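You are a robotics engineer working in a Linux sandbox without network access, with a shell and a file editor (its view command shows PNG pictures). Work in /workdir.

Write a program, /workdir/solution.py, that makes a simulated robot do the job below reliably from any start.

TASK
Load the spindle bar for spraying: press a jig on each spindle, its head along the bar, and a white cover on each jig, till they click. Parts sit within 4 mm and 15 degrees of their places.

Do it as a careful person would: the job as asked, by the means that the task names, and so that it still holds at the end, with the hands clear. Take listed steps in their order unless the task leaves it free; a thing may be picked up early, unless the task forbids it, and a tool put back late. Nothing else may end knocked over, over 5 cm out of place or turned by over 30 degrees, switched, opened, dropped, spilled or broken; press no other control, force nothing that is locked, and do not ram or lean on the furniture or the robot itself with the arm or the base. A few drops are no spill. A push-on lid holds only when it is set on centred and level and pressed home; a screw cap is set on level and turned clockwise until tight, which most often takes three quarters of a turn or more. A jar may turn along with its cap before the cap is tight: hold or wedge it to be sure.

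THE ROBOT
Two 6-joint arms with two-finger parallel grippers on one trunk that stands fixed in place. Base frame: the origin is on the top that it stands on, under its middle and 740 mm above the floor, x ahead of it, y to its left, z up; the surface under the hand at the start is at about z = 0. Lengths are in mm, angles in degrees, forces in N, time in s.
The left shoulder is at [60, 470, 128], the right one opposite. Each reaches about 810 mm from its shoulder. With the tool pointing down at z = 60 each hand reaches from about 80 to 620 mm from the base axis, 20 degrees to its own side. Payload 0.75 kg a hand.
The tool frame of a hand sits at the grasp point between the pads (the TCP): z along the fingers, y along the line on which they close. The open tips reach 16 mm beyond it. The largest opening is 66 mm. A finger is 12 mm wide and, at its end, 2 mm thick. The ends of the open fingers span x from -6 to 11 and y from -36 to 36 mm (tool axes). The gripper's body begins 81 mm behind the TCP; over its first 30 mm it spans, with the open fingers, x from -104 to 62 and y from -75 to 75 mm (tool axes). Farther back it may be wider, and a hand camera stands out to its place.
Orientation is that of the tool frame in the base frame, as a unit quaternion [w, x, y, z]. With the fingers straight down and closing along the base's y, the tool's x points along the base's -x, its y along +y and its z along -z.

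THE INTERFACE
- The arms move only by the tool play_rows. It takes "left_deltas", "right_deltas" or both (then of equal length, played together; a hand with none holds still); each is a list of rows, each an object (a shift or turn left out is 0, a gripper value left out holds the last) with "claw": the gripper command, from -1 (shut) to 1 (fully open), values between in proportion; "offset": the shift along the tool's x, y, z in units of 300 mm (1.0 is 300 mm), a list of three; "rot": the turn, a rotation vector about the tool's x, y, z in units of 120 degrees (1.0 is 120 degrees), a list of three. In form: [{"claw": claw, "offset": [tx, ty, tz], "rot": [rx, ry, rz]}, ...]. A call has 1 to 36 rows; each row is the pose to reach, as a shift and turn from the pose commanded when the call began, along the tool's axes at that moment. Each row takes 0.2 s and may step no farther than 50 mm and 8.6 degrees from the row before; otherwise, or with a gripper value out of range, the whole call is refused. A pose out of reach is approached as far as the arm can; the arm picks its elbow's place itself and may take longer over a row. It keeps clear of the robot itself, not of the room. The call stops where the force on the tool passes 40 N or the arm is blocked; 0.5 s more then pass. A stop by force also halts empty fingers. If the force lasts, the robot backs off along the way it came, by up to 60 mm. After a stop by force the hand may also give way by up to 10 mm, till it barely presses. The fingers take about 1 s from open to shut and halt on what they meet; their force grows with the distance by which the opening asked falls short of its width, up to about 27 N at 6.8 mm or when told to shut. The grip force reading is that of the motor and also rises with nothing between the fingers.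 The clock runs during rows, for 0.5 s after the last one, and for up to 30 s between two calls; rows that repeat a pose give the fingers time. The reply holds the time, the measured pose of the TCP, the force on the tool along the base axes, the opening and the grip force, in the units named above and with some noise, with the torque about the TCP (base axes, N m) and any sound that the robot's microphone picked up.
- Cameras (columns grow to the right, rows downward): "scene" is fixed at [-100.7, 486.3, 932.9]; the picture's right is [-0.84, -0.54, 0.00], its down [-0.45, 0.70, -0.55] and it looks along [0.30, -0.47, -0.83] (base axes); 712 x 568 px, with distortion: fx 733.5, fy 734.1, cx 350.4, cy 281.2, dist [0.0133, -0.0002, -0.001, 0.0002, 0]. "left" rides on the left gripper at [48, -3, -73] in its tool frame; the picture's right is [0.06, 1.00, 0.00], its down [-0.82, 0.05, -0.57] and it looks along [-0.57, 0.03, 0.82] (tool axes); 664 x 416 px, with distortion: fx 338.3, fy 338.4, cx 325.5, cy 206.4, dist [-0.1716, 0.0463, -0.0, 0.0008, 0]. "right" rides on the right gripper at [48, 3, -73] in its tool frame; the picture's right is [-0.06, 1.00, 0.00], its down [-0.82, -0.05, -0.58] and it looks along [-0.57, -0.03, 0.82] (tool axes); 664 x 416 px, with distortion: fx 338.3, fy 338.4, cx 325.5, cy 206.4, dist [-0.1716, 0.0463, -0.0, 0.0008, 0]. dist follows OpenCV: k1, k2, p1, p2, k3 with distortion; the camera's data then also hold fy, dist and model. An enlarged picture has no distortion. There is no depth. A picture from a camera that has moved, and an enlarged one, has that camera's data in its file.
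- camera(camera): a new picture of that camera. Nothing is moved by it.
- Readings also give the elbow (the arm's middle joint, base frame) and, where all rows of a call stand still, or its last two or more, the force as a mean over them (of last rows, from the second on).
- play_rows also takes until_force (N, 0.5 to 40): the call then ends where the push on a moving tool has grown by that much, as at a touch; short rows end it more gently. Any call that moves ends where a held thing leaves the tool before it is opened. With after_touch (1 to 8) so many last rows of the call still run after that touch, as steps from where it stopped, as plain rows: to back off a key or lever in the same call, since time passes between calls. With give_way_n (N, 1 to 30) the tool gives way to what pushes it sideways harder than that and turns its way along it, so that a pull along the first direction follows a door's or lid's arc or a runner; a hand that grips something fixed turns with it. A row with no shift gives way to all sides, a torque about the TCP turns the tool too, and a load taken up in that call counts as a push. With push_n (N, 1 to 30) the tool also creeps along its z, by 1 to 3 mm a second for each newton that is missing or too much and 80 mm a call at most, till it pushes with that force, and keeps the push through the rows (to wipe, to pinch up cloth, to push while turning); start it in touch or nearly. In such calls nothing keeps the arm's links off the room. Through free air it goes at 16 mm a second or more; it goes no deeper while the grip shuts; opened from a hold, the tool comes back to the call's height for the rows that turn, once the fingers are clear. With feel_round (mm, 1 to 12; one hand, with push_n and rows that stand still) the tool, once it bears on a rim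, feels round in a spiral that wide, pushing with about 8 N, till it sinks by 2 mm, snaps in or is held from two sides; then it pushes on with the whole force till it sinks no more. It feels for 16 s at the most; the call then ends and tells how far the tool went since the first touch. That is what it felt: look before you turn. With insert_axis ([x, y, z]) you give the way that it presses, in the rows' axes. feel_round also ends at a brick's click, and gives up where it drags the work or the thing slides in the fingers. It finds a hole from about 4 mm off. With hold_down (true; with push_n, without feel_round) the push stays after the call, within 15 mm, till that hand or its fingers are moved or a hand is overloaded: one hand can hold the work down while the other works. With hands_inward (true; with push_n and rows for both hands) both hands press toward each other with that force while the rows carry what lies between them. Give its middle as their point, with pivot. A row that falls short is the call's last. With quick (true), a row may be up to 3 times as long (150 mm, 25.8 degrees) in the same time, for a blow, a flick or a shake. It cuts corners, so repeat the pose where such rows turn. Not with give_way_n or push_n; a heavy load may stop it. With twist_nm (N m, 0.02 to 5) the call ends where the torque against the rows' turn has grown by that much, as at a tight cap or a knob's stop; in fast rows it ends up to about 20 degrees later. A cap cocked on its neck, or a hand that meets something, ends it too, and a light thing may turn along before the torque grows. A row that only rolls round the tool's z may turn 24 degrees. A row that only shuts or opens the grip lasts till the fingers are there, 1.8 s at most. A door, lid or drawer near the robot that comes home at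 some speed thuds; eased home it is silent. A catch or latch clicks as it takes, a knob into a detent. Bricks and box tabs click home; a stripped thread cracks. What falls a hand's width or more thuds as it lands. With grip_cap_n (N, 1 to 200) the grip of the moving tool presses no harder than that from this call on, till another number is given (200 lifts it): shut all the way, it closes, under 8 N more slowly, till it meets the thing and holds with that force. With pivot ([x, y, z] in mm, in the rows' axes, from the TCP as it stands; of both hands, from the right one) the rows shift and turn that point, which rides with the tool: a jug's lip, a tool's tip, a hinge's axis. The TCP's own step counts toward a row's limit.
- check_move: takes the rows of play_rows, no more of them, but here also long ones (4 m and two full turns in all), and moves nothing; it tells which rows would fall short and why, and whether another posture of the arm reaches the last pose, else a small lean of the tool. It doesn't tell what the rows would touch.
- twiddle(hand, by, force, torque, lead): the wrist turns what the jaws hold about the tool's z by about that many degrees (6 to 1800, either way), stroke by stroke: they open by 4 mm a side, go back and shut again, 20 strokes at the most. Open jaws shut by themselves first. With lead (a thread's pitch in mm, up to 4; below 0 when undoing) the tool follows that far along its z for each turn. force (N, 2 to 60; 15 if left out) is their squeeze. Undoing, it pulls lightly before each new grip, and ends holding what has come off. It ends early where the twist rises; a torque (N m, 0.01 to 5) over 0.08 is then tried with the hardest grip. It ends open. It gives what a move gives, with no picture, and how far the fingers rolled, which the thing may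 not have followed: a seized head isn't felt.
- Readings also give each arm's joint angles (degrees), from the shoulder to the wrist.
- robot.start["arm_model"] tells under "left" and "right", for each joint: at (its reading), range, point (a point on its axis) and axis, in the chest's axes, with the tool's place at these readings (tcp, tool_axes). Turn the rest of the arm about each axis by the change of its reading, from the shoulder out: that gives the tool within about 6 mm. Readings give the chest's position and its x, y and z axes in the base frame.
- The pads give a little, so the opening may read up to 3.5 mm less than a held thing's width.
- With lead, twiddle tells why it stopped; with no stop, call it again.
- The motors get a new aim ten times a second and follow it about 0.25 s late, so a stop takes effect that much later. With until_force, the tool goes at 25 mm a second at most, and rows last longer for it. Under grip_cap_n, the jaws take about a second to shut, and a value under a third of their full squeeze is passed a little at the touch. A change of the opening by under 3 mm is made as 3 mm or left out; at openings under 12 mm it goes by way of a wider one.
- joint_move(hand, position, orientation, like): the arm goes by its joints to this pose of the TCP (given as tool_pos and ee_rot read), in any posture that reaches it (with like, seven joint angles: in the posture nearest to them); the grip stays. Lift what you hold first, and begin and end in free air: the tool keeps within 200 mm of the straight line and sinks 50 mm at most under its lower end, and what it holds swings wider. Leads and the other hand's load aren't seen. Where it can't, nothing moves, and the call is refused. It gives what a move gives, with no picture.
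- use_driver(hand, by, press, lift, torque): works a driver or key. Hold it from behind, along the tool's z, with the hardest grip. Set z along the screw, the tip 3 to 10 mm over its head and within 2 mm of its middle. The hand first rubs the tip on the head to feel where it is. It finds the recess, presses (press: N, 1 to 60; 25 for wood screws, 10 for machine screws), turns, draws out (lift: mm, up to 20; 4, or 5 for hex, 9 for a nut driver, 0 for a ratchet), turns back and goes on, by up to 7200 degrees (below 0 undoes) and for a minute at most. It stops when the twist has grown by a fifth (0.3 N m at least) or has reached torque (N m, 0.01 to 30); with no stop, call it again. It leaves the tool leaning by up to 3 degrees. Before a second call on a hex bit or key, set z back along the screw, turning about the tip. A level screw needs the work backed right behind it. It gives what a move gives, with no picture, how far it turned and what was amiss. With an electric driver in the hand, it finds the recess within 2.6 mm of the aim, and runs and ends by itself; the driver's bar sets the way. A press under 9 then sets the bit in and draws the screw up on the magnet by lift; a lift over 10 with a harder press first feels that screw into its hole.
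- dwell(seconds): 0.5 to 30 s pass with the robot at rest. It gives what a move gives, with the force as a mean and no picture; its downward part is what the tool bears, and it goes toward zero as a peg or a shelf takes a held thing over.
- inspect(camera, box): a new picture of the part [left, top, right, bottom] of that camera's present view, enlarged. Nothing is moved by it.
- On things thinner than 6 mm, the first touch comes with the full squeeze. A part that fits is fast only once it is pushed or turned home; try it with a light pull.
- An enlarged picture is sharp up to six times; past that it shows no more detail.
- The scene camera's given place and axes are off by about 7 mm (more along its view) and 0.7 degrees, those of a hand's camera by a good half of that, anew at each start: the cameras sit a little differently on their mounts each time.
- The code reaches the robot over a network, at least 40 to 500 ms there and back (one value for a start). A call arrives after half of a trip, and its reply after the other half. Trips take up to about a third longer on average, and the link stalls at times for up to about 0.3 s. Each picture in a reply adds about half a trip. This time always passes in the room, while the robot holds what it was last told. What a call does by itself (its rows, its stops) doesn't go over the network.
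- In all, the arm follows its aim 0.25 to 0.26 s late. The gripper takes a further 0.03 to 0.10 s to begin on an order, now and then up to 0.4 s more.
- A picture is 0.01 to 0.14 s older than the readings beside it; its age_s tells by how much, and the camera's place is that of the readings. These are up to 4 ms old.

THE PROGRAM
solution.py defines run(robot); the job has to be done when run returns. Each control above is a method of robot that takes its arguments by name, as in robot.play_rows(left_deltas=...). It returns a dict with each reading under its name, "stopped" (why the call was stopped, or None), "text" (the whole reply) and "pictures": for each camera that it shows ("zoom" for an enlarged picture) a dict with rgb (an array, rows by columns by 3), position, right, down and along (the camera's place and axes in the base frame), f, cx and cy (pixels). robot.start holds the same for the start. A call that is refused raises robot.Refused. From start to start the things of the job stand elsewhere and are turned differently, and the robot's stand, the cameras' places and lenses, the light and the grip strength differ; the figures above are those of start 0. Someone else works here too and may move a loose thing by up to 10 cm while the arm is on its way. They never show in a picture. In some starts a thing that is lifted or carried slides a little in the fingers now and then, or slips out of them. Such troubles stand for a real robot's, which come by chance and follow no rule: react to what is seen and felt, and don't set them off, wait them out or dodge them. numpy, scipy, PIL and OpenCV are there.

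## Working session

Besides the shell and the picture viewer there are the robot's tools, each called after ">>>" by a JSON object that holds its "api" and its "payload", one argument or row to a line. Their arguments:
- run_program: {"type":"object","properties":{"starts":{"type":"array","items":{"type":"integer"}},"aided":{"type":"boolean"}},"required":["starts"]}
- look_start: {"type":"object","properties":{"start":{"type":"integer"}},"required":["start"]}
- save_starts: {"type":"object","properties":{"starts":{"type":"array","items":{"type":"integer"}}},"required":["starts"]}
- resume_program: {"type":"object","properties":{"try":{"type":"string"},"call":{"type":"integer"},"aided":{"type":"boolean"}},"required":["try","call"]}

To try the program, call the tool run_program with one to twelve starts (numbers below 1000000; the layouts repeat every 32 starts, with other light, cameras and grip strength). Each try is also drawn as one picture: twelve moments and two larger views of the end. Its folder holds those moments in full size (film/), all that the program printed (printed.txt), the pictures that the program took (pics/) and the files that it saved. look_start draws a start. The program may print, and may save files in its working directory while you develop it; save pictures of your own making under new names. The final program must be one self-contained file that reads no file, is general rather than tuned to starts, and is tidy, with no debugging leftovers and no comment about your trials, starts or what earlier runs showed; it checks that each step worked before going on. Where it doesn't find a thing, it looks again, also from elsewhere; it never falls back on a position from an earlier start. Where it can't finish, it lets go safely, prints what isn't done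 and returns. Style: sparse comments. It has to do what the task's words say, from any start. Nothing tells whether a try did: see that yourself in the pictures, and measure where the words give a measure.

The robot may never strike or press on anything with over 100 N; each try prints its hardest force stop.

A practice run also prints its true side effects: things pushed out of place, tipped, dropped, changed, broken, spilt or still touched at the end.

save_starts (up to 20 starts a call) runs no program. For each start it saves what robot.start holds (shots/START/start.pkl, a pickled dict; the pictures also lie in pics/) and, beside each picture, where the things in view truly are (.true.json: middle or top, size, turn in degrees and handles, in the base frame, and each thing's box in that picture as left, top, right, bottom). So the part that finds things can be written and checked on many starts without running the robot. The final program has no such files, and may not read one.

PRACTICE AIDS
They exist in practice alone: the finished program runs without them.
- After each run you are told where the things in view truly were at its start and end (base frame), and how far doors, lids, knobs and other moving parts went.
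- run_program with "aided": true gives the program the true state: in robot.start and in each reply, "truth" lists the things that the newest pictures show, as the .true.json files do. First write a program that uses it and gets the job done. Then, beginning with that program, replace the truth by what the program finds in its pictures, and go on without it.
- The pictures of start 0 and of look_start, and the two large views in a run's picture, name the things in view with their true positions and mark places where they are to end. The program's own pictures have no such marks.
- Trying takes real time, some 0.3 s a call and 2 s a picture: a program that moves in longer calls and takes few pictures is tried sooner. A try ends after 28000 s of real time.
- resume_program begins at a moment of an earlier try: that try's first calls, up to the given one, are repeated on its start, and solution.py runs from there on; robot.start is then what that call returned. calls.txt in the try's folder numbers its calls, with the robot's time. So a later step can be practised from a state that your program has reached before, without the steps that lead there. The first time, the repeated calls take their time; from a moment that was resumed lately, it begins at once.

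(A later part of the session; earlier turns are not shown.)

```bash
cd /workdir && cat src/d_fit.py src/e_scene.py
```

```text
# ---------------------------------------------------------------- finding things

GREEN, ORANGE, GREY, DARK, WHITE, PALE = range(6)


def ramp(value, zero, one):
    return np.clip((value - zero) / (one - zero), 0, 1)


def redness(rgb):
    return (rgb[..., 0] - rgb[..., 1]) / (rgb[..., 0] + rgb[..., 1] + 16)


def colour_classes(view):
    """How much each pixel belongs to each colour; the table's green is the reference."""
    rgb = cv2.GaussianBlur(view.rgb.astype(np.float32), (0, 0), 0.7)
    chroma, green, blue = redness(rgb), rgb[..., 1], rgb[..., 2]
    table = (chroma < -0.24) & (green > blue) & (view.free > 0)
    level, tint = (float(np.median(a[table])) for a in (green, chroma)) if table.sum() > 3000 else (120, -0.31)
    light = rgb.mean(2) / level
    greens, oranges = ramp(chroma, -0.11, -0.2), ramp(chroma, 0.03, 0.13)
    neutral = 1 - greens - oranges
    darks, whites = neutral * ramp(light, 0.8, 0.55), neutral * ramp(light, 1.2, 1.5)
    pale = ramp(chroma, tint + 0.02, tint + 0.08) * ramp(chroma, -0.06, -0.13) * ramp(light, 0.7, 0.85)
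    return np.dstack([greens, oranges, neutral - darks - whites, darks, whites, pale])


class Volume:
    """For each cell of a box, the mean colour classes that the views see through it."""

    def __init__(self, views, low, high, cell=3.0):
        self.low, self.cell = np.array(low, float), cell
        nx, ny, nz = self.size = np.ceil((np.array(high) - self.low) / cell).astype(int) + 1
        total = np.zeros((2, nz, nx, ny, 4), np.float32)
        for view in views:
            free = view.free.astype(np.float32)[..., None]
            layers = np.split(np.dstack([colour_classes(view) * free, free, free]), 2, axis=2)
            K = np.array([[view.model.f, 0, view.model.centre[0]], [0, view.model.f, view.model.centre[1]], [0, 0, 1]])
            P = K @ (view.from_base @ shift(self.low))[:3] * [cell, cell, cell, 1]
            depth = P[2, 0] * np.arange(nx)[:, None] + P[2, 1] * np.arange(ny) + P[2, 3]
            for k in range(nz):
                H = np.c_[P[:, 1], P[:, 0], P[:, 3] + k * P[:, 2]]
                ahead = depth + k * P[2, 2]
                weight = ((ahead > 40) / (ahead ** 2 + 250 ** 2) * 250 ** 2).astype(np.float32)[..., None]
                for half, layer in zip(total, layers):
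                    half[k] += weight * cv2.warpPerspective(layer, H, (ny, nx), flags=cv2.INTER_LINEAR | cv2.WARP_INVERSE_MAP)
        self.seen = np.moveaxis(total[1, ..., 3], 0, 2).copy()
        self.colours = [np.moveaxis(total[k // 4, ..., k % 4], 0, 2) / (self.seen + 0.1) for k in range(6)]

    def centres(self, index):
        return self.low + self.cell * index

    def erase(self, colour, near):
        """Takes a colour out of the cells for which near(points) holds."""
        index = np.argwhere(self.colours[colour] > 0.15)
        self.colours[colour][tuple(index[near(self.centres(index))].T)] = 0

    def search(self, template, seeds, rotations, count):
        """The best distinct poses of a template, a list of (points, weights by colour)."""
        pad = int(max(norm(points, axis=1).max() for points, _ in template) / self.cell) + 2
        reach = np.array([pad, pad, pad if len(rotations) > len(YAWS) else 16])
        low, high = seeds.min(0) - reach, seeds.max(0) + reach + 1
        crop = tuple(slice(max(a, 0), b) for a, b in zip(low, high))
        margins = np.c_[np.maximum(-low, 0), np.maximum(high - self.size, 0)]
        strides = np.array([(high - low)[1] * (high - low)[2], (high - low)[2], 1])
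        origins = ((seeds - low) @ strides).astype(np.int32)
        score = np.zeros((len(rotations), len(seeds)), np.float32)
        for points, weights in template:
            field = np.pad(sum(w * self.colours[colour][crop] for colour, w in weights.items()), margins, "edge").ravel()
            offsets = (np.rint(points @ rotations.swapaxes(1, 2) / self.cell) @ strides).astype(np.int32)
            for row, offset in zip(score, offsets):
                row += field[offset[:, None] + origins].mean(0)
        sample_size = min(4000, score.size - 1)
        rotation, seed = np.nonzero(score >= np.partition(score.ravel(), -sample_size)[-sample_size])
        order = np.argsort(-score[rotation, seed])
        poses, found = pose(rotations[rotation[order]], self.centres(seeds[seed[order]])), []
        while len(poses) and len(found) < count:
            found.append(poses[0])
            moved, turned = gap(poses, poses[0])
            poses = poses[moved / 14 + turned / 40 > 1]
        return found


def outline(shape, T, view, limit=220):
    """Points of a shape's outline that a view shows, with the outward directions there."""
    ray = shape.edge_at - apply(inv(T), view.eye)
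    normal = np.cross(ray, shape.edge_along)
    a, b = (np.einsum("ij,ij->i", normal, side) for side in (shape.side_a, shape.side_b))
    pick = np.flatnonzero(a * b > 0)
    pick = pick[view.shows(view.project(apply(T, shape.edge_at[pick])))]
    length = np.cumsum(norm(normal[pick], axis=1) / norm(ray[pick], axis=1))
    if len(pick):
        pick = pick[np.unique(length // max(2.0, length[-1] / limit), return_index=True)[1]]
    at, ray, normal = shape.edge_at[pick], unit(ray[pick]), -np.sign(a[pick, None]) * unit(normal[pick])
    outer = np.ones(len(at), bool)
    if shape.field is not None:
        keep = ~shape.hides(at + 1.5 * normal, -ray)
        at, ray, normal = at[keep], ray[keep], normal[keep]
        outer = ~shape.hides(at + 1.5 * normal, ray)
    return apply(T, at), normal @ T[:3, :3].T, np.cross(ray, normal) @ T[:3, :3].T, outer


def edge_profiles(shape, T, view, reach):
    """Colour profiles across a shape's outline in a view."""
    at, normal, along, outer = outline(shape, T, view)
    pixels = view.project(at)
    tangent = unit(view.project(at + along) - pixels)
    across = tangent[:, ::-1] * [1, -1]
    scale = np.sum((view.project(at + normal) - pixels) * across, 1)
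    across, scale = across * np.sign(scale)[:, None], np.abs(scale) + 1e-6
    step = np.maximum(0.7, reach * scale / 9)
    line = pixels[:, None] + (step[:, None] * np.arange(-11, 12))[..., None] * across[:, None]
    profile = sum(sample(view.rgb, line + k * tangent[:, None]).astype(np.float32) for k in (-1, 0, 1)) / 3
    return at, normal, outer, scale, step, profile, view.shows(line)


def edge_candidates(profile, shown):
    """Where along each profile there are edges with no table on their inner side, and how sure each one is."""
    rise = norm(profile[:, 2:] - profile[:, :-2], axis=2) / (profile[:, 1:-1].mean(2) + 60)
    before, here, after = rise[:, :-2], rise[:, 1:-1], rise[:, 2:]
    place = np.arange(-9, 10) + 0.5 * (after - before) / np.maximum(2 * here - before - after, 1e-6)
    sure = here ** 2 / (here ** 2 + 0.1 ** 2) * (here >= before) * (here > after) * shown[:, :-4] * shown[:, 4:]
    return place, sure * ramp(redness(profile[:, :-4]), -0.26, -0.17)


def solidity(shape, T, views):
    """Falls to 0 where the table shows in the place of the shape."""
    points = apply(T, shape.points[::len(shape.points) // 100 + 1])
    pixels = [(view, view.project(points)) for view in views]
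    colours = np.vstack([sample(view.rgb, at)[view.shows(at)] for view, at in pixels]).astype(np.float32)
    return ramp(np.sum(redness(colours) < -0.2) / (len(colours) + 1), 0.35, 0.07)


LOOSE, CLOSE, UPRIGHT = (20, 20, 20, 15, 15, 15), (4, 4, 4, 3, 3, 3), (0.3, 0.3, 5, 10, 10, 3)
LIKELY, SURE, PLAIN = 0.34, 0.42, 0.52       # scores of a fit


def fit(shape, T, views, spread=LOOSE, reaches=(7, 4, 2.5)):
    """Moves a shape until its outline lies on the pictures' edges. Returns the pose and the share that does.

    spread tells how far the first guess may be off: turns about, and shifts along, the shape's own axes.
    """
    if not views:
        return T, 0.0
    middle, start = shift(shape.centre), T
    stiffness = np.diag(np.array(spread, float) ** -2)
    for reach in reaches:
        at, normal, outer, scale, step, profile, shown = (
            np.concatenate(column) for column in zip(*(edge_profiles(shape, T, view, reach) for view in views)))
        if outer.sum() < 15:
            return T, 0.0
        place, sure = edge_candidates(profile, shown)
        place = place * (step / scale)[:, None]
        arm, normal = apply(inv(T @ middle), at), normal @ T[:3, :3]
        J = np.c_[np.radians(np.cross(arm, normal)), normal]
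        so_far = inv(start @ middle) @ T @ middle
        so_far = np.r_[rotvec(so_far[:3, :3]), so_far[:3, 3]]
        noise = (0.7 / scale) ** 2 + 0.5 ** 2
        x, rows = np.zeros(6), np.arange(len(at))
        for width in reach * np.array([0.55, 0.45, 0.35, 0.28, 0.2, 0.15]):
            miss = place - (J @ x)[:, None]
            likely = sure * np.exp(-0.5 * miss ** 2 / (noise + width ** 2)[:, None])
            best = likely.argmax(1)
            weight = likely[rows, best] * np.where(outer, 0.25, 0.1) / (noise + 0.3 * width ** 2)
            x += np.linalg.solve(J.T @ (J * weight[:, None]) + stiffness,
                                 J.T @ (weight * miss[rows, best]) - stiffness @ (so_far + x))
        T = T @ middle @ pose(rot(x[:3]), x[3:]) @ inv(middle)
    agree = (sure * np.exp(-0.5 * (place - (J @ x)[:, None]) ** 2 / (1.5 * noise)[:, None])).max(1)
    score = np.average(agree, weights=np.where(outer, 1, 0.3) * np.minimum(scale, 1.5))
    return T, float(score if shape.field is None else score * solidity(shape, T, views))


def best_views(shape, T, views, count=8):
    points = apply(T, shape.points[::len(shape.points) // 60])
    merit = [view.shows(view.project(points)).mean() ** 2 / np.median(norm(points - view.eye, axis=1)) for view in views]
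    return [views[k] for k in np.argsort(merit)[::-1][:count] if merit[k] > 0.1 * max(merit)]


def rim(x, y, z):
    return refine(box_sides((-x, x), (-y, y), (z, z)), max(x, y) / 6)[0]


def all_rotations(directions=240, rolls=16):
    k = np.arange(directions) + 0.5
    tilts = spin(2, 137.508 * k) @ spin(1, np.degrees(np.arccos(1 - 2 * k / directions)))
    return (tilts[:, None] @ spin(2, np.arange(rolls) * 360 / rolls)).reshape(-1, 3, 3)


ROTATIONS, YAWS = all_rotations(), spin(2, np.arange(0, 360, 2))

BAR.template = [(grid(np.linspace(-268, 268, 15), [-18, 0, 18], [16]), {GREY: 1, PALE: -1}),
                (rim(283, 33, 16), {GREY: -1}), (grid(PINS, [0], [24, 36]), {DARK: 1})]
RACK.template = [(rim(128, 14, 30), {WHITE: 1}), (rim(142, 27, 30), {WHITE: -1}), (grid(HOLES, [0], [30]), {DARK: 0.5})]
TRAY.template = [(rim(82, 60, 7), {PALE: 1}), (rim(95, 73, 7), {PALE: -1})]
LEAFLET.template = [(grid(np.linspace(-203, 203, 15), [-7, -30], [3]), {WHITE: 1, GREEN: -0.5}),
                    (grid(np.linspace(-203, 203, 15), [6], [0]), {WHITE: -1, GREEN: 0.5}),
                    (grid([-204, 204], [-6, -12], [0]), {GREEN: -0.5}), (grid([-217, 217], [-4, -10], [0]), {GREEN: 0.5})]

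# A part's template is centred on its anchor, a point that shows its colour from all sides.
JIG.colour, JIG.anchor, JIG.halo, JIG.flatness = ORANGE, np.array([0, 4.7, 55]), 8, 0.02
JIG.template = [(grid([0], [0], [3, 9, 15, 21, 27]), {DARK: 1, GREY: 0.4}),
                (np.array([(0, 0, 42), (0, 2.5, 48), (0, 4.7, 55), (0, 7, 62), (0, 9, 69)]), {ORANGE: 1}),
                (grid([-27, -14, 14, 27], [9], [72]), {ORANGE: 0.6, GREY: 0.2}),
                (grid([-28, -14, 14, 28], [-6, 7], [84, 95]), {ORANGE: 0.8, GREY: 0.8}),
                (np.vstack([grid([-13, 13], [3], [45, 58]), grid([-26, 26], [8], [60]), grid([-40, 40], [4], [75, 90])]), {ORANGE: -1})]
JIG.twins = pose(spin(2, [0, 180]))
COVER.colour, COVER.anchor, COVER.halo, COVER.flatness = WHITE, np.zeros(3), 13, 0.05
COVER.template = [(np.vstack([grid([-30, -15, 0, 15, 30], [-11, 11], [-9, 6]), grid([-30, -15, 0, 15, 30], [0], [13])]), {WHITE: 1, GREY: 0.5, GREEN: -1}),
                  (np.vstack([grid([-24, 0, 24], [-20, 20], [0]), grid([-24, 0, 24], [0], [-22, 22]), grid([-43, 43], [-6, 6], [0])]), {WHITE: -1})]
COVER.twins = pose(spin(0, [0, 90, 180, 270]))


def find_fixture(shape, volume, colour, height, rises=(0,), rotations=YAWS[:90], where=None):
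    """The pose of a thing that stands on the table and shows this colour above its origin."""
    floor = int(round(-volume.low[2] / volume.cell))
    layer = ndimage.uniform_filter(volume.colours[colour][:, :, floor + int(height / volume.cell)], 5)
    if where is not None:
        layer = layer * where(volume.centres(grid(*map(range, layer.shape), [floor]))).reshape(layer.shape)
    cells = np.argwhere(layer >= max(0.35 * layer.max(), np.quantile(layer, 0.8)))
    seeds = np.vstack([np.c_[cells, np.full(len(cells), floor + rise)] for rise in rises])
    return volume.search(shape.template, seeds, rotations, 1)[0]


def nearest_rest(shape, T):
    return max(shape.rests[:, 1], key=lambda rest: rest[2, :3] @ T[2, :3])


def flatten(shape, T):
    """The nearest pose in which the part lies flat, with the spread that is left to it."""
    centre = apply(T, shape.centre)
    rest = nearest_rest(shape, T)
    up = T[:3, :3] @ rest[2, :3]
    R = rot(unit(np.cross(up, UP)) * angle_between(up, UP)) @ T[:3, :3]
    level = np.abs(rest[2, :3]) > 0.9
    return pose(R, centre - R @ shape.centre), np.r_[np.where(level, 20, 0.7), np.full(3, 10)]


def refit(shape, T, views, loyalty=0.04):
    """Fits a part near T and in its look-alike poses. Lying flat is preferred, and T's own way up by loyalty."""
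    found = []
    for twin, bonus in zip(shape.twins, (loyalty, 0, 0, 0)):
        loose, score = fit(shape, T @ twin, views)
        flat, spread = flatten(shape, loose)
        flat, flat_score = fit(shape, flat, views, spread)
        found += [(score + bonus, loose, score), (flat_score + bonus + shape.flatness, flat, flat_score)]
    return max(found, key=lambda option: option[0])[1:]


def best_fit(shape, guesses, views, spread=LOOSE, count=10):
    near = best_views(shape, guesses[0], views, count)
    return max((fit(shape, guess, near, spread) for guess in guesses), key=lambda found: found[1])


def overlap(shape, A, B):
    return np.mean(shape.distance(apply(inv(A) @ B, shape.points)) < 2.5)


def find_parts(shape, volume, views, wanted, can_rest, found=()):
    """Poses and scores of loose parts, found one colour blob after the other."""
    found = list(found)
    template = [(points - shape.anchor, weights) for points, weights in shape.template]
    for _ in range(2 * (wanted - len(found)) + 6):
        blobs = ndimage.uniform_filter(volume.colours[shape.colour], 3)
        peak = np.array(np.unravel_index(blobs.argmax(), blobs.shape))
        if blobs.max() < 0.3 or sum(score > PLAIN for _, score in found) >= wanted:
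            break
        seeds = np.argwhere(blobs > 0.5 * blobs.max())
        seeds = seeds[norm(seeds - peak, axis=1) < 45 / volume.cell]
        seeds = seeds[np.argsort(-blobs[tuple(seeds.T)])[:1200:2]]
        guesses = [T @ shift(-shape.anchor) for T in volume.search(template, seeds, ROTATIONS, 10)]
        T = best_fit(shape, guesses, views, count=8)[0]
        T, score = refit(shape, T, best_views(shape, T, views, 10), 0)
        rivals = [other for other in found if overlap(shape, T, other[0]) > (0.3 if score > SURE else 0.15)]
        if score > LIKELY and can_rest(shape, T) and all(score > other[1] + 0.02 for other in rivals):
            found = [other for other in found if all(other is not rival for rival in rivals)] + [(T, score)]
            volume.erase(shape.colour, lambda points: shape.distance(apply(inv(T), points)) < shape.halo)
        else:
            volume.erase(shape.colour, lambda points: norm(points - volume.centres(peak), axis=1) < 25)
    return sorted(found, key=lambda part: -part[1])[:wanted]


# ---------------------------------------------------------------- the scene

def body(stand, shoulder):
    sheets = [lathe(stand)] + [lathe(shoulder, *SHOULDER[side][:2]) for side in SIDES]
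    return np.vstack([refine(sheet, 9).reshape(-1, 3) for sheet in sheets])


BODY = body([(50, 0), (50, 60), (35, 110), (30, 420), (0, 420)], [(105, 0), (105, 22), (72, 22), (72, 90), (60, 170), (0, 170)])
# The robot keeps its hands at some distance from its own body.
KEEP_OUT = body([(58, 0), (58, 55), (40, 110), (33, 420), (0, 420)],
                [(130, 0), (128, 35), (112, 75), (85, 110), (66, 150), (60, 170), (0, 170)])
WALLS = refine(box_sides((-105, 800), (-630, 630), (0, 560))[:, [2, 3, 0, 1]], 18).reshape(-1, 3)
WORK_LOW, WORK_HIGH = (-15, -520, -9), (600, 560, 108)
HALF_TURNS = pose(spin(2, [0, 180]))


class Part:
    def __init__(self, shape, T, score, pin=None):
        self.shape, self.pose = shape, T
        self.score = score      # how well that pose fits the pictures
        self.pin = pin          # the spindle that it is on
        self.home = False       # whether it has clicked there
        self.pressed = False    # whether it has been pressed on once more
        self.was_home = False   # whether it had clicked before something came loose
        self.moves = 0          # how often it has been put down

    @property
    def centre(self):
        return apply(self.pose, self.shape.centre)

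    @property
    def points(self):
        return apply(self.pose, self.shape.points)

    def lay(self):
        """Puts a pose that is nearly at rest on the table exactly there, and no pose below it."""
        flat = flatten(self.shape, self.pose)[0]
        flat = raised(flat, nearest_rest(self.shape, flat)[2, 3] - flat[2, 3])
        if np.abs(apply(flat, self.shape.points) - self.points).max() < 3.5 and apply(flat, self.shape.centre)[2] > self.centre[2] - 2:
            self.pose = flat
        self.pose = raised(self.pose, max(0, -self.points[:, 2].min()))

    def seen_at(self, T, score):
        """A mounted part that is seen to sit askew or proud counts as loose again."""
        self.score = score
        if score > SURE and min(self.shape.displacement(place, T) for place in self.pose @ HALF_TURNS) > 9:
            self.pose, self.pin, self.home = T, None, False


class Scene:
    def __init__(self):
        self.bar = self.rack = self.tray = self.leaflet = None
        self.parts = []
        self.failed = []        # tool poses at which a grasp went wrong

    def of(self, shape):
        return [part for part in self.parts if part.shape is shape]

    @property
    def loose(self):
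        return [part for part in self.parts if part.pin is None]

    @property
    def mounted(self):
        return [part for part in self.parts if part.pin is not None]

    def on_pin(self, shape, pin):
        return next((part for part in self.of(shape) if part.pin == pin), None)

    def topmost(self, pin):
        return self.on_pin(COVER, pin) or self.on_pin(JIG, pin)

    def place(self, shape, pin):
        """The pose of a jig or cover that is home on this spindle."""
        jig = self.on_pin(JIG, pin)
        seat = jig.pose if jig else self.bar @ shift(PINS[pin], 0, SEAT_HEIGHT)
        return seat if shape is JIG else seat @ shift(0, 0, COVER_HEIGHT)

    def open_pins(self, shape):
        return [pin for pin in range(6) if not self.on_pin(shape, pin)]

    def jigs_to_come(self):
        return np.vstack([np.zeros((0, 3))] + [apply(self.place(JIG, pin), JIG.points) for pin in self.open_pins(JIG)]).astype(np.float32)

    def cloud(self, *without, robot=KEEP_OUT):
        """Surface points of all that a hand must keep clear of, apart from the table."""
        points = [robot, WALLS] + [part.points for part in self.parts if part not in without]
        if self.bar is not None:
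            tent = (LEAFLET.points - LEAFLET.centre) * [1.04, 1.03, 1.02] + LEAFLET.centre
            points += [apply(self.bar, BAR.points), apply(self.rack, RACK.points), apply(self.tray, TRAY.points), apply(self.leaflet, tent)]
        return np.vstack(points).astype(np.float32)

    def behind_bar(self, points):
        return apply(inv(self.bar), points)[..., 1] * np.sign(self.bar[0, 1])

    def find_fixtures(self, volume, views):
        self.rack = best_fit(RACK, [find_fixture(RACK, volume, WHITE, 30, (-1, 0, 1))], views, UPRIGHT, 12)[0]
        bar, score = best_fit(BAR, [find_fixture(BAR, volume, GREY, 16, (-1, 0, 1))], views, UPRIGHT, 12)
        if self.bar is None:
            self.bar = bar
        elif BAR.displacement(self.bar, bar) > 5 and score > best_fit(BAR, [self.bar], views, np.full(6, 0.2), 12)[1] + 0.1:
            for part in self.parts:
                part.pose = bar @ inv(self.bar) @ part.pose
            self.bar = bar
        self.tray = find_fixture(TRAY, volume, PALE, 7, where=lambda points: (self.behind_bar(points) < -60) & (np.abs(points[:, 1]) < 400))
        T = find_fixture(LEAFLET, volume, WHITE, 3, (0,), YAWS[YAWS[:, 0, 1] < -0.8], lambda points: self.behind_bar(points) > 20)
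        self.leaflet = best_fit(LEAFLET, [T @ shift(0, y, 0) for y in (0, 7, 14)], views, UPRIGHT, 14)[0]

    def check_spindle(self, pin, views):
        """Looks for a jig and a cover on a spindle, whether they were put there or fell onto it."""
        seats = self.place(JIG, pin) @ HALF_TURNS
        jig, jig_score = best_fit(JIG, seats, views)
        cover, cover_score = best_fit(COVER, [raised(seats[0], COVER_HEIGHT + up) for up in (0, 12, 24)], views)
        log('  spindle', pin, diff(seats[0], jig), round(jig_score, 2), diff(self.place(COVER, pin), cover), round(cover_score, 2))  #dev
        seat = seats[gap(seats, jig)[1].argmin()]
        if cover_score > jig_score:
            jig, jig_score = self.place(JIG, pin) if self.on_pin(JIG, pin) else seat, cover_score
        else:
            cover_score = 0.0
        for shape, place, T, score in ((JIG, seat, jig, jig_score), (COVER, self.place(COVER, pin), cover, cover_score)):
            if score > SURE and not self.on_pin(shape, pin):
                self.parts.append(Part(shape, place, score, pin))
            if self.on_pin(shape, pin):
                self.on_pin(shape, pin).seen_at(T, score)

    def find_loose_parts(self, volume, views):
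        """Makes up six of each kind; a mounted part that wasn't seen gives way to one that is found elsewhere."""
        doubted = [part for part in self.parts if part.score < LIKELY]
        self.parts = [part for part in self.parts if part not in doubted]
        volume.erase(ORANGE, lambda points: self.in_leaflet(points, -0.3))
        volume.erase(WHITE, lambda points: self.in_leaflet(points, 0.5) | self.in_rack(points) | (points[:, 2] > 75))
        for part, colour in itertools.product(self.parts, (ORANGE, WHITE)):
            volume.erase(colour, lambda points: part.shape.distance(apply(inv(part.pose), points)) < 13)
        for shape in (JIG, COVER):
            wanted = max(0, 6 - len(self.of(shape)))
            found = find_parts(shape, volume, views, wanted, self.can_rest)
            if shape is COVER and sum(score > PLAIN for _, score in found) < wanted:
                self.whiten(volume, [apply(T, COVER.points) for T, score in found if score > PLAIN])
                found = find_parts(shape, volume, views, wanted, self.can_rest, found)
            rivals = [Part(shape, *one) for one in found] + [part for part in doubted if part.shape is shape and part.score > 0.27]
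            self.parts += sorted(rivals, key=lambda part: -(SURE if part.home else part.score))[:wanted]

    def can_rest(self, shape, T):
        """Whether a loose part could stay at T; a jig may lie on others that aren't known yet."""
        lowest = apply(T, shape.points)[:, 2].min()
        return lowest < 8 or (lowest < 38 and (shape is JIG or shape.distance(apply(inv(T), self.cloud(robot=BODY))).min() < 5))

    def whiten(self, volume, covers):
        """A cover in shadow, or with its inside up, isn't white: counts all unknown things on the table as white."""
        cloud = np.vstack([self.cloud(robot=BODY), *covers])
        cloud = cloud[(cloud[:, 2] < 60) & (np.abs(apply(inv(self.tray), cloud) - TRAY.centre) > TRAY.high + [1, 1, -5]).any(1)]
        things = cKDTree(cloud[:, :2])
        volume.colours[WHITE] = sum(volume.colours[colour] for colour in (GREY, DARK, WHITE))
        volume.erase(WHITE, lambda points: (np.abs(points[:, 2] - 15) > 14) | (points[:, 0] > 560) | self.in_leaflet(points, 0.5))
        volume.erase(WHITE, lambda points: things.query(points[:, :2], distance_upper_bound=7)[0] < 7)

    def read(self, views):
        """Finds the fixtures and all parts."""
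        volume = Volume(views, WORK_LOW, WORK_HIGH)
        self.parts = self.mounted
        self.find_fixtures(volume, views)
        for pin in range(6):
            self.check_spindle(pin, views)
        self.find_loose_parts(volume, views)

    def in_leaflet(self, points, slope):
        x, y, z = apply(inv(self.leaflet), points).T
        return (np.abs(x) < 212 + np.maximum(0, slope * z - 0.5 * y)) & (y < 4 + slope * z)

    def in_rack(self, points):
        x, y, z = apply(inv(self.rack), points).T
        return (np.abs(x) < np.where(z < 15, 158, 139)) & (np.abs(y) < 24) & (z < 48)

    def level(self):
        """Moves everything so that the table is at z = 0, and returns that move."""
        feet = [apply(self.bar, [x, 0, 0]) for x in (-200, 0, 200)] + [apply(self.rack, [x, 0, 0]) for x in (-100, 100)]
        lying = [part.points for part in self.parts if abs(part.pose[2, 2]) < 0.12 and abs(part.pose[2, 0]) < 0.08]
        feet = np.array(feet + [[*points.mean(0)[:2], points[:, 2].min()] for points in lying])
        A, plane = np.c_[feet[:, :2], np.ones(len(feet))], np.array([0, 0, self.bar[2, 3]])
        for tolerance in (4, 2, 1, 1):
            weight = 1 / (1 + ((A @ plane - feet[:, 2]) / tolerance) ** 2) ** 2
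            plane = np.linalg.solve(A.T @ (A * weight[:, None]) + np.diag([1e4, 1e4, 0]), A.T @ (weight * feet[:, 2]))
        move = pose(rot(np.degrees([-plane[1], plane[0], 0])), [0, 0, -plane[2]])
        self.bar, self.rack, self.leaflet = move @ self.bar, move @ self.rack, move @ self.leaflet
        for part in self.parts:
            part.pose = move @ part.pose
        return move


def table_clearance(poses, opening):
    """Height of the hand's lowest point; the gripper's body counts as 6 mm larger."""
    corners = hand_corners(opening)
    heights = poses[..., 2, :3] @ corners.T + poses[..., 2, 3:]
    return (heights - 6 * (corners[:, 2] < -60)).min(-1)


def distances(T, opening, cloud, held=None):
    """Distance of each point from the hand at T, or from a held (shape, pose in the hand)."""
    local = apply(inv(T), cloud)
    least = np.minimum(finger_distance(local, opening), body_distance(local) - 5)
    return least if held is None else np.minimum(least, held[0].distance(apply(inv(held[1]), local)))


def clearance(T, opening, cloud, held=None, limit=15.0):
    """The least of these distances, up to the limit."""
    local = (cloud - T[:3, 3].astype(np.float32)) @ T[:3, :3].astype(np.float32)
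    x, y, z = local.T
    least = limit
    near = local[(np.abs(x) < 28 + limit) & (np.abs(y) < opening / 2 + 26 + limit) & (z < 16 + limit) & (z > -73 - limit)]
    if len(near):
        least = min(least, finger_distance(near, opening).min())
    near = local[(z < limit - 64) & (z > -260) & (np.abs(y) < 81 + limit) & (np.abs(x + 22) < 91 + limit)]
    if len(near):
        least = min(least, body_distance(near).min() - 5)
    if held is not None:
        shape, in_hand = held
        near = local[(np.abs(local - apply(in_hand, shape.centre).astype(np.float32)) < shape.radius + limit).all(1)]
        if len(near):
            least = min(least, shape.distance(apply(inv(in_hand), near)).min())
    return float(least)
```

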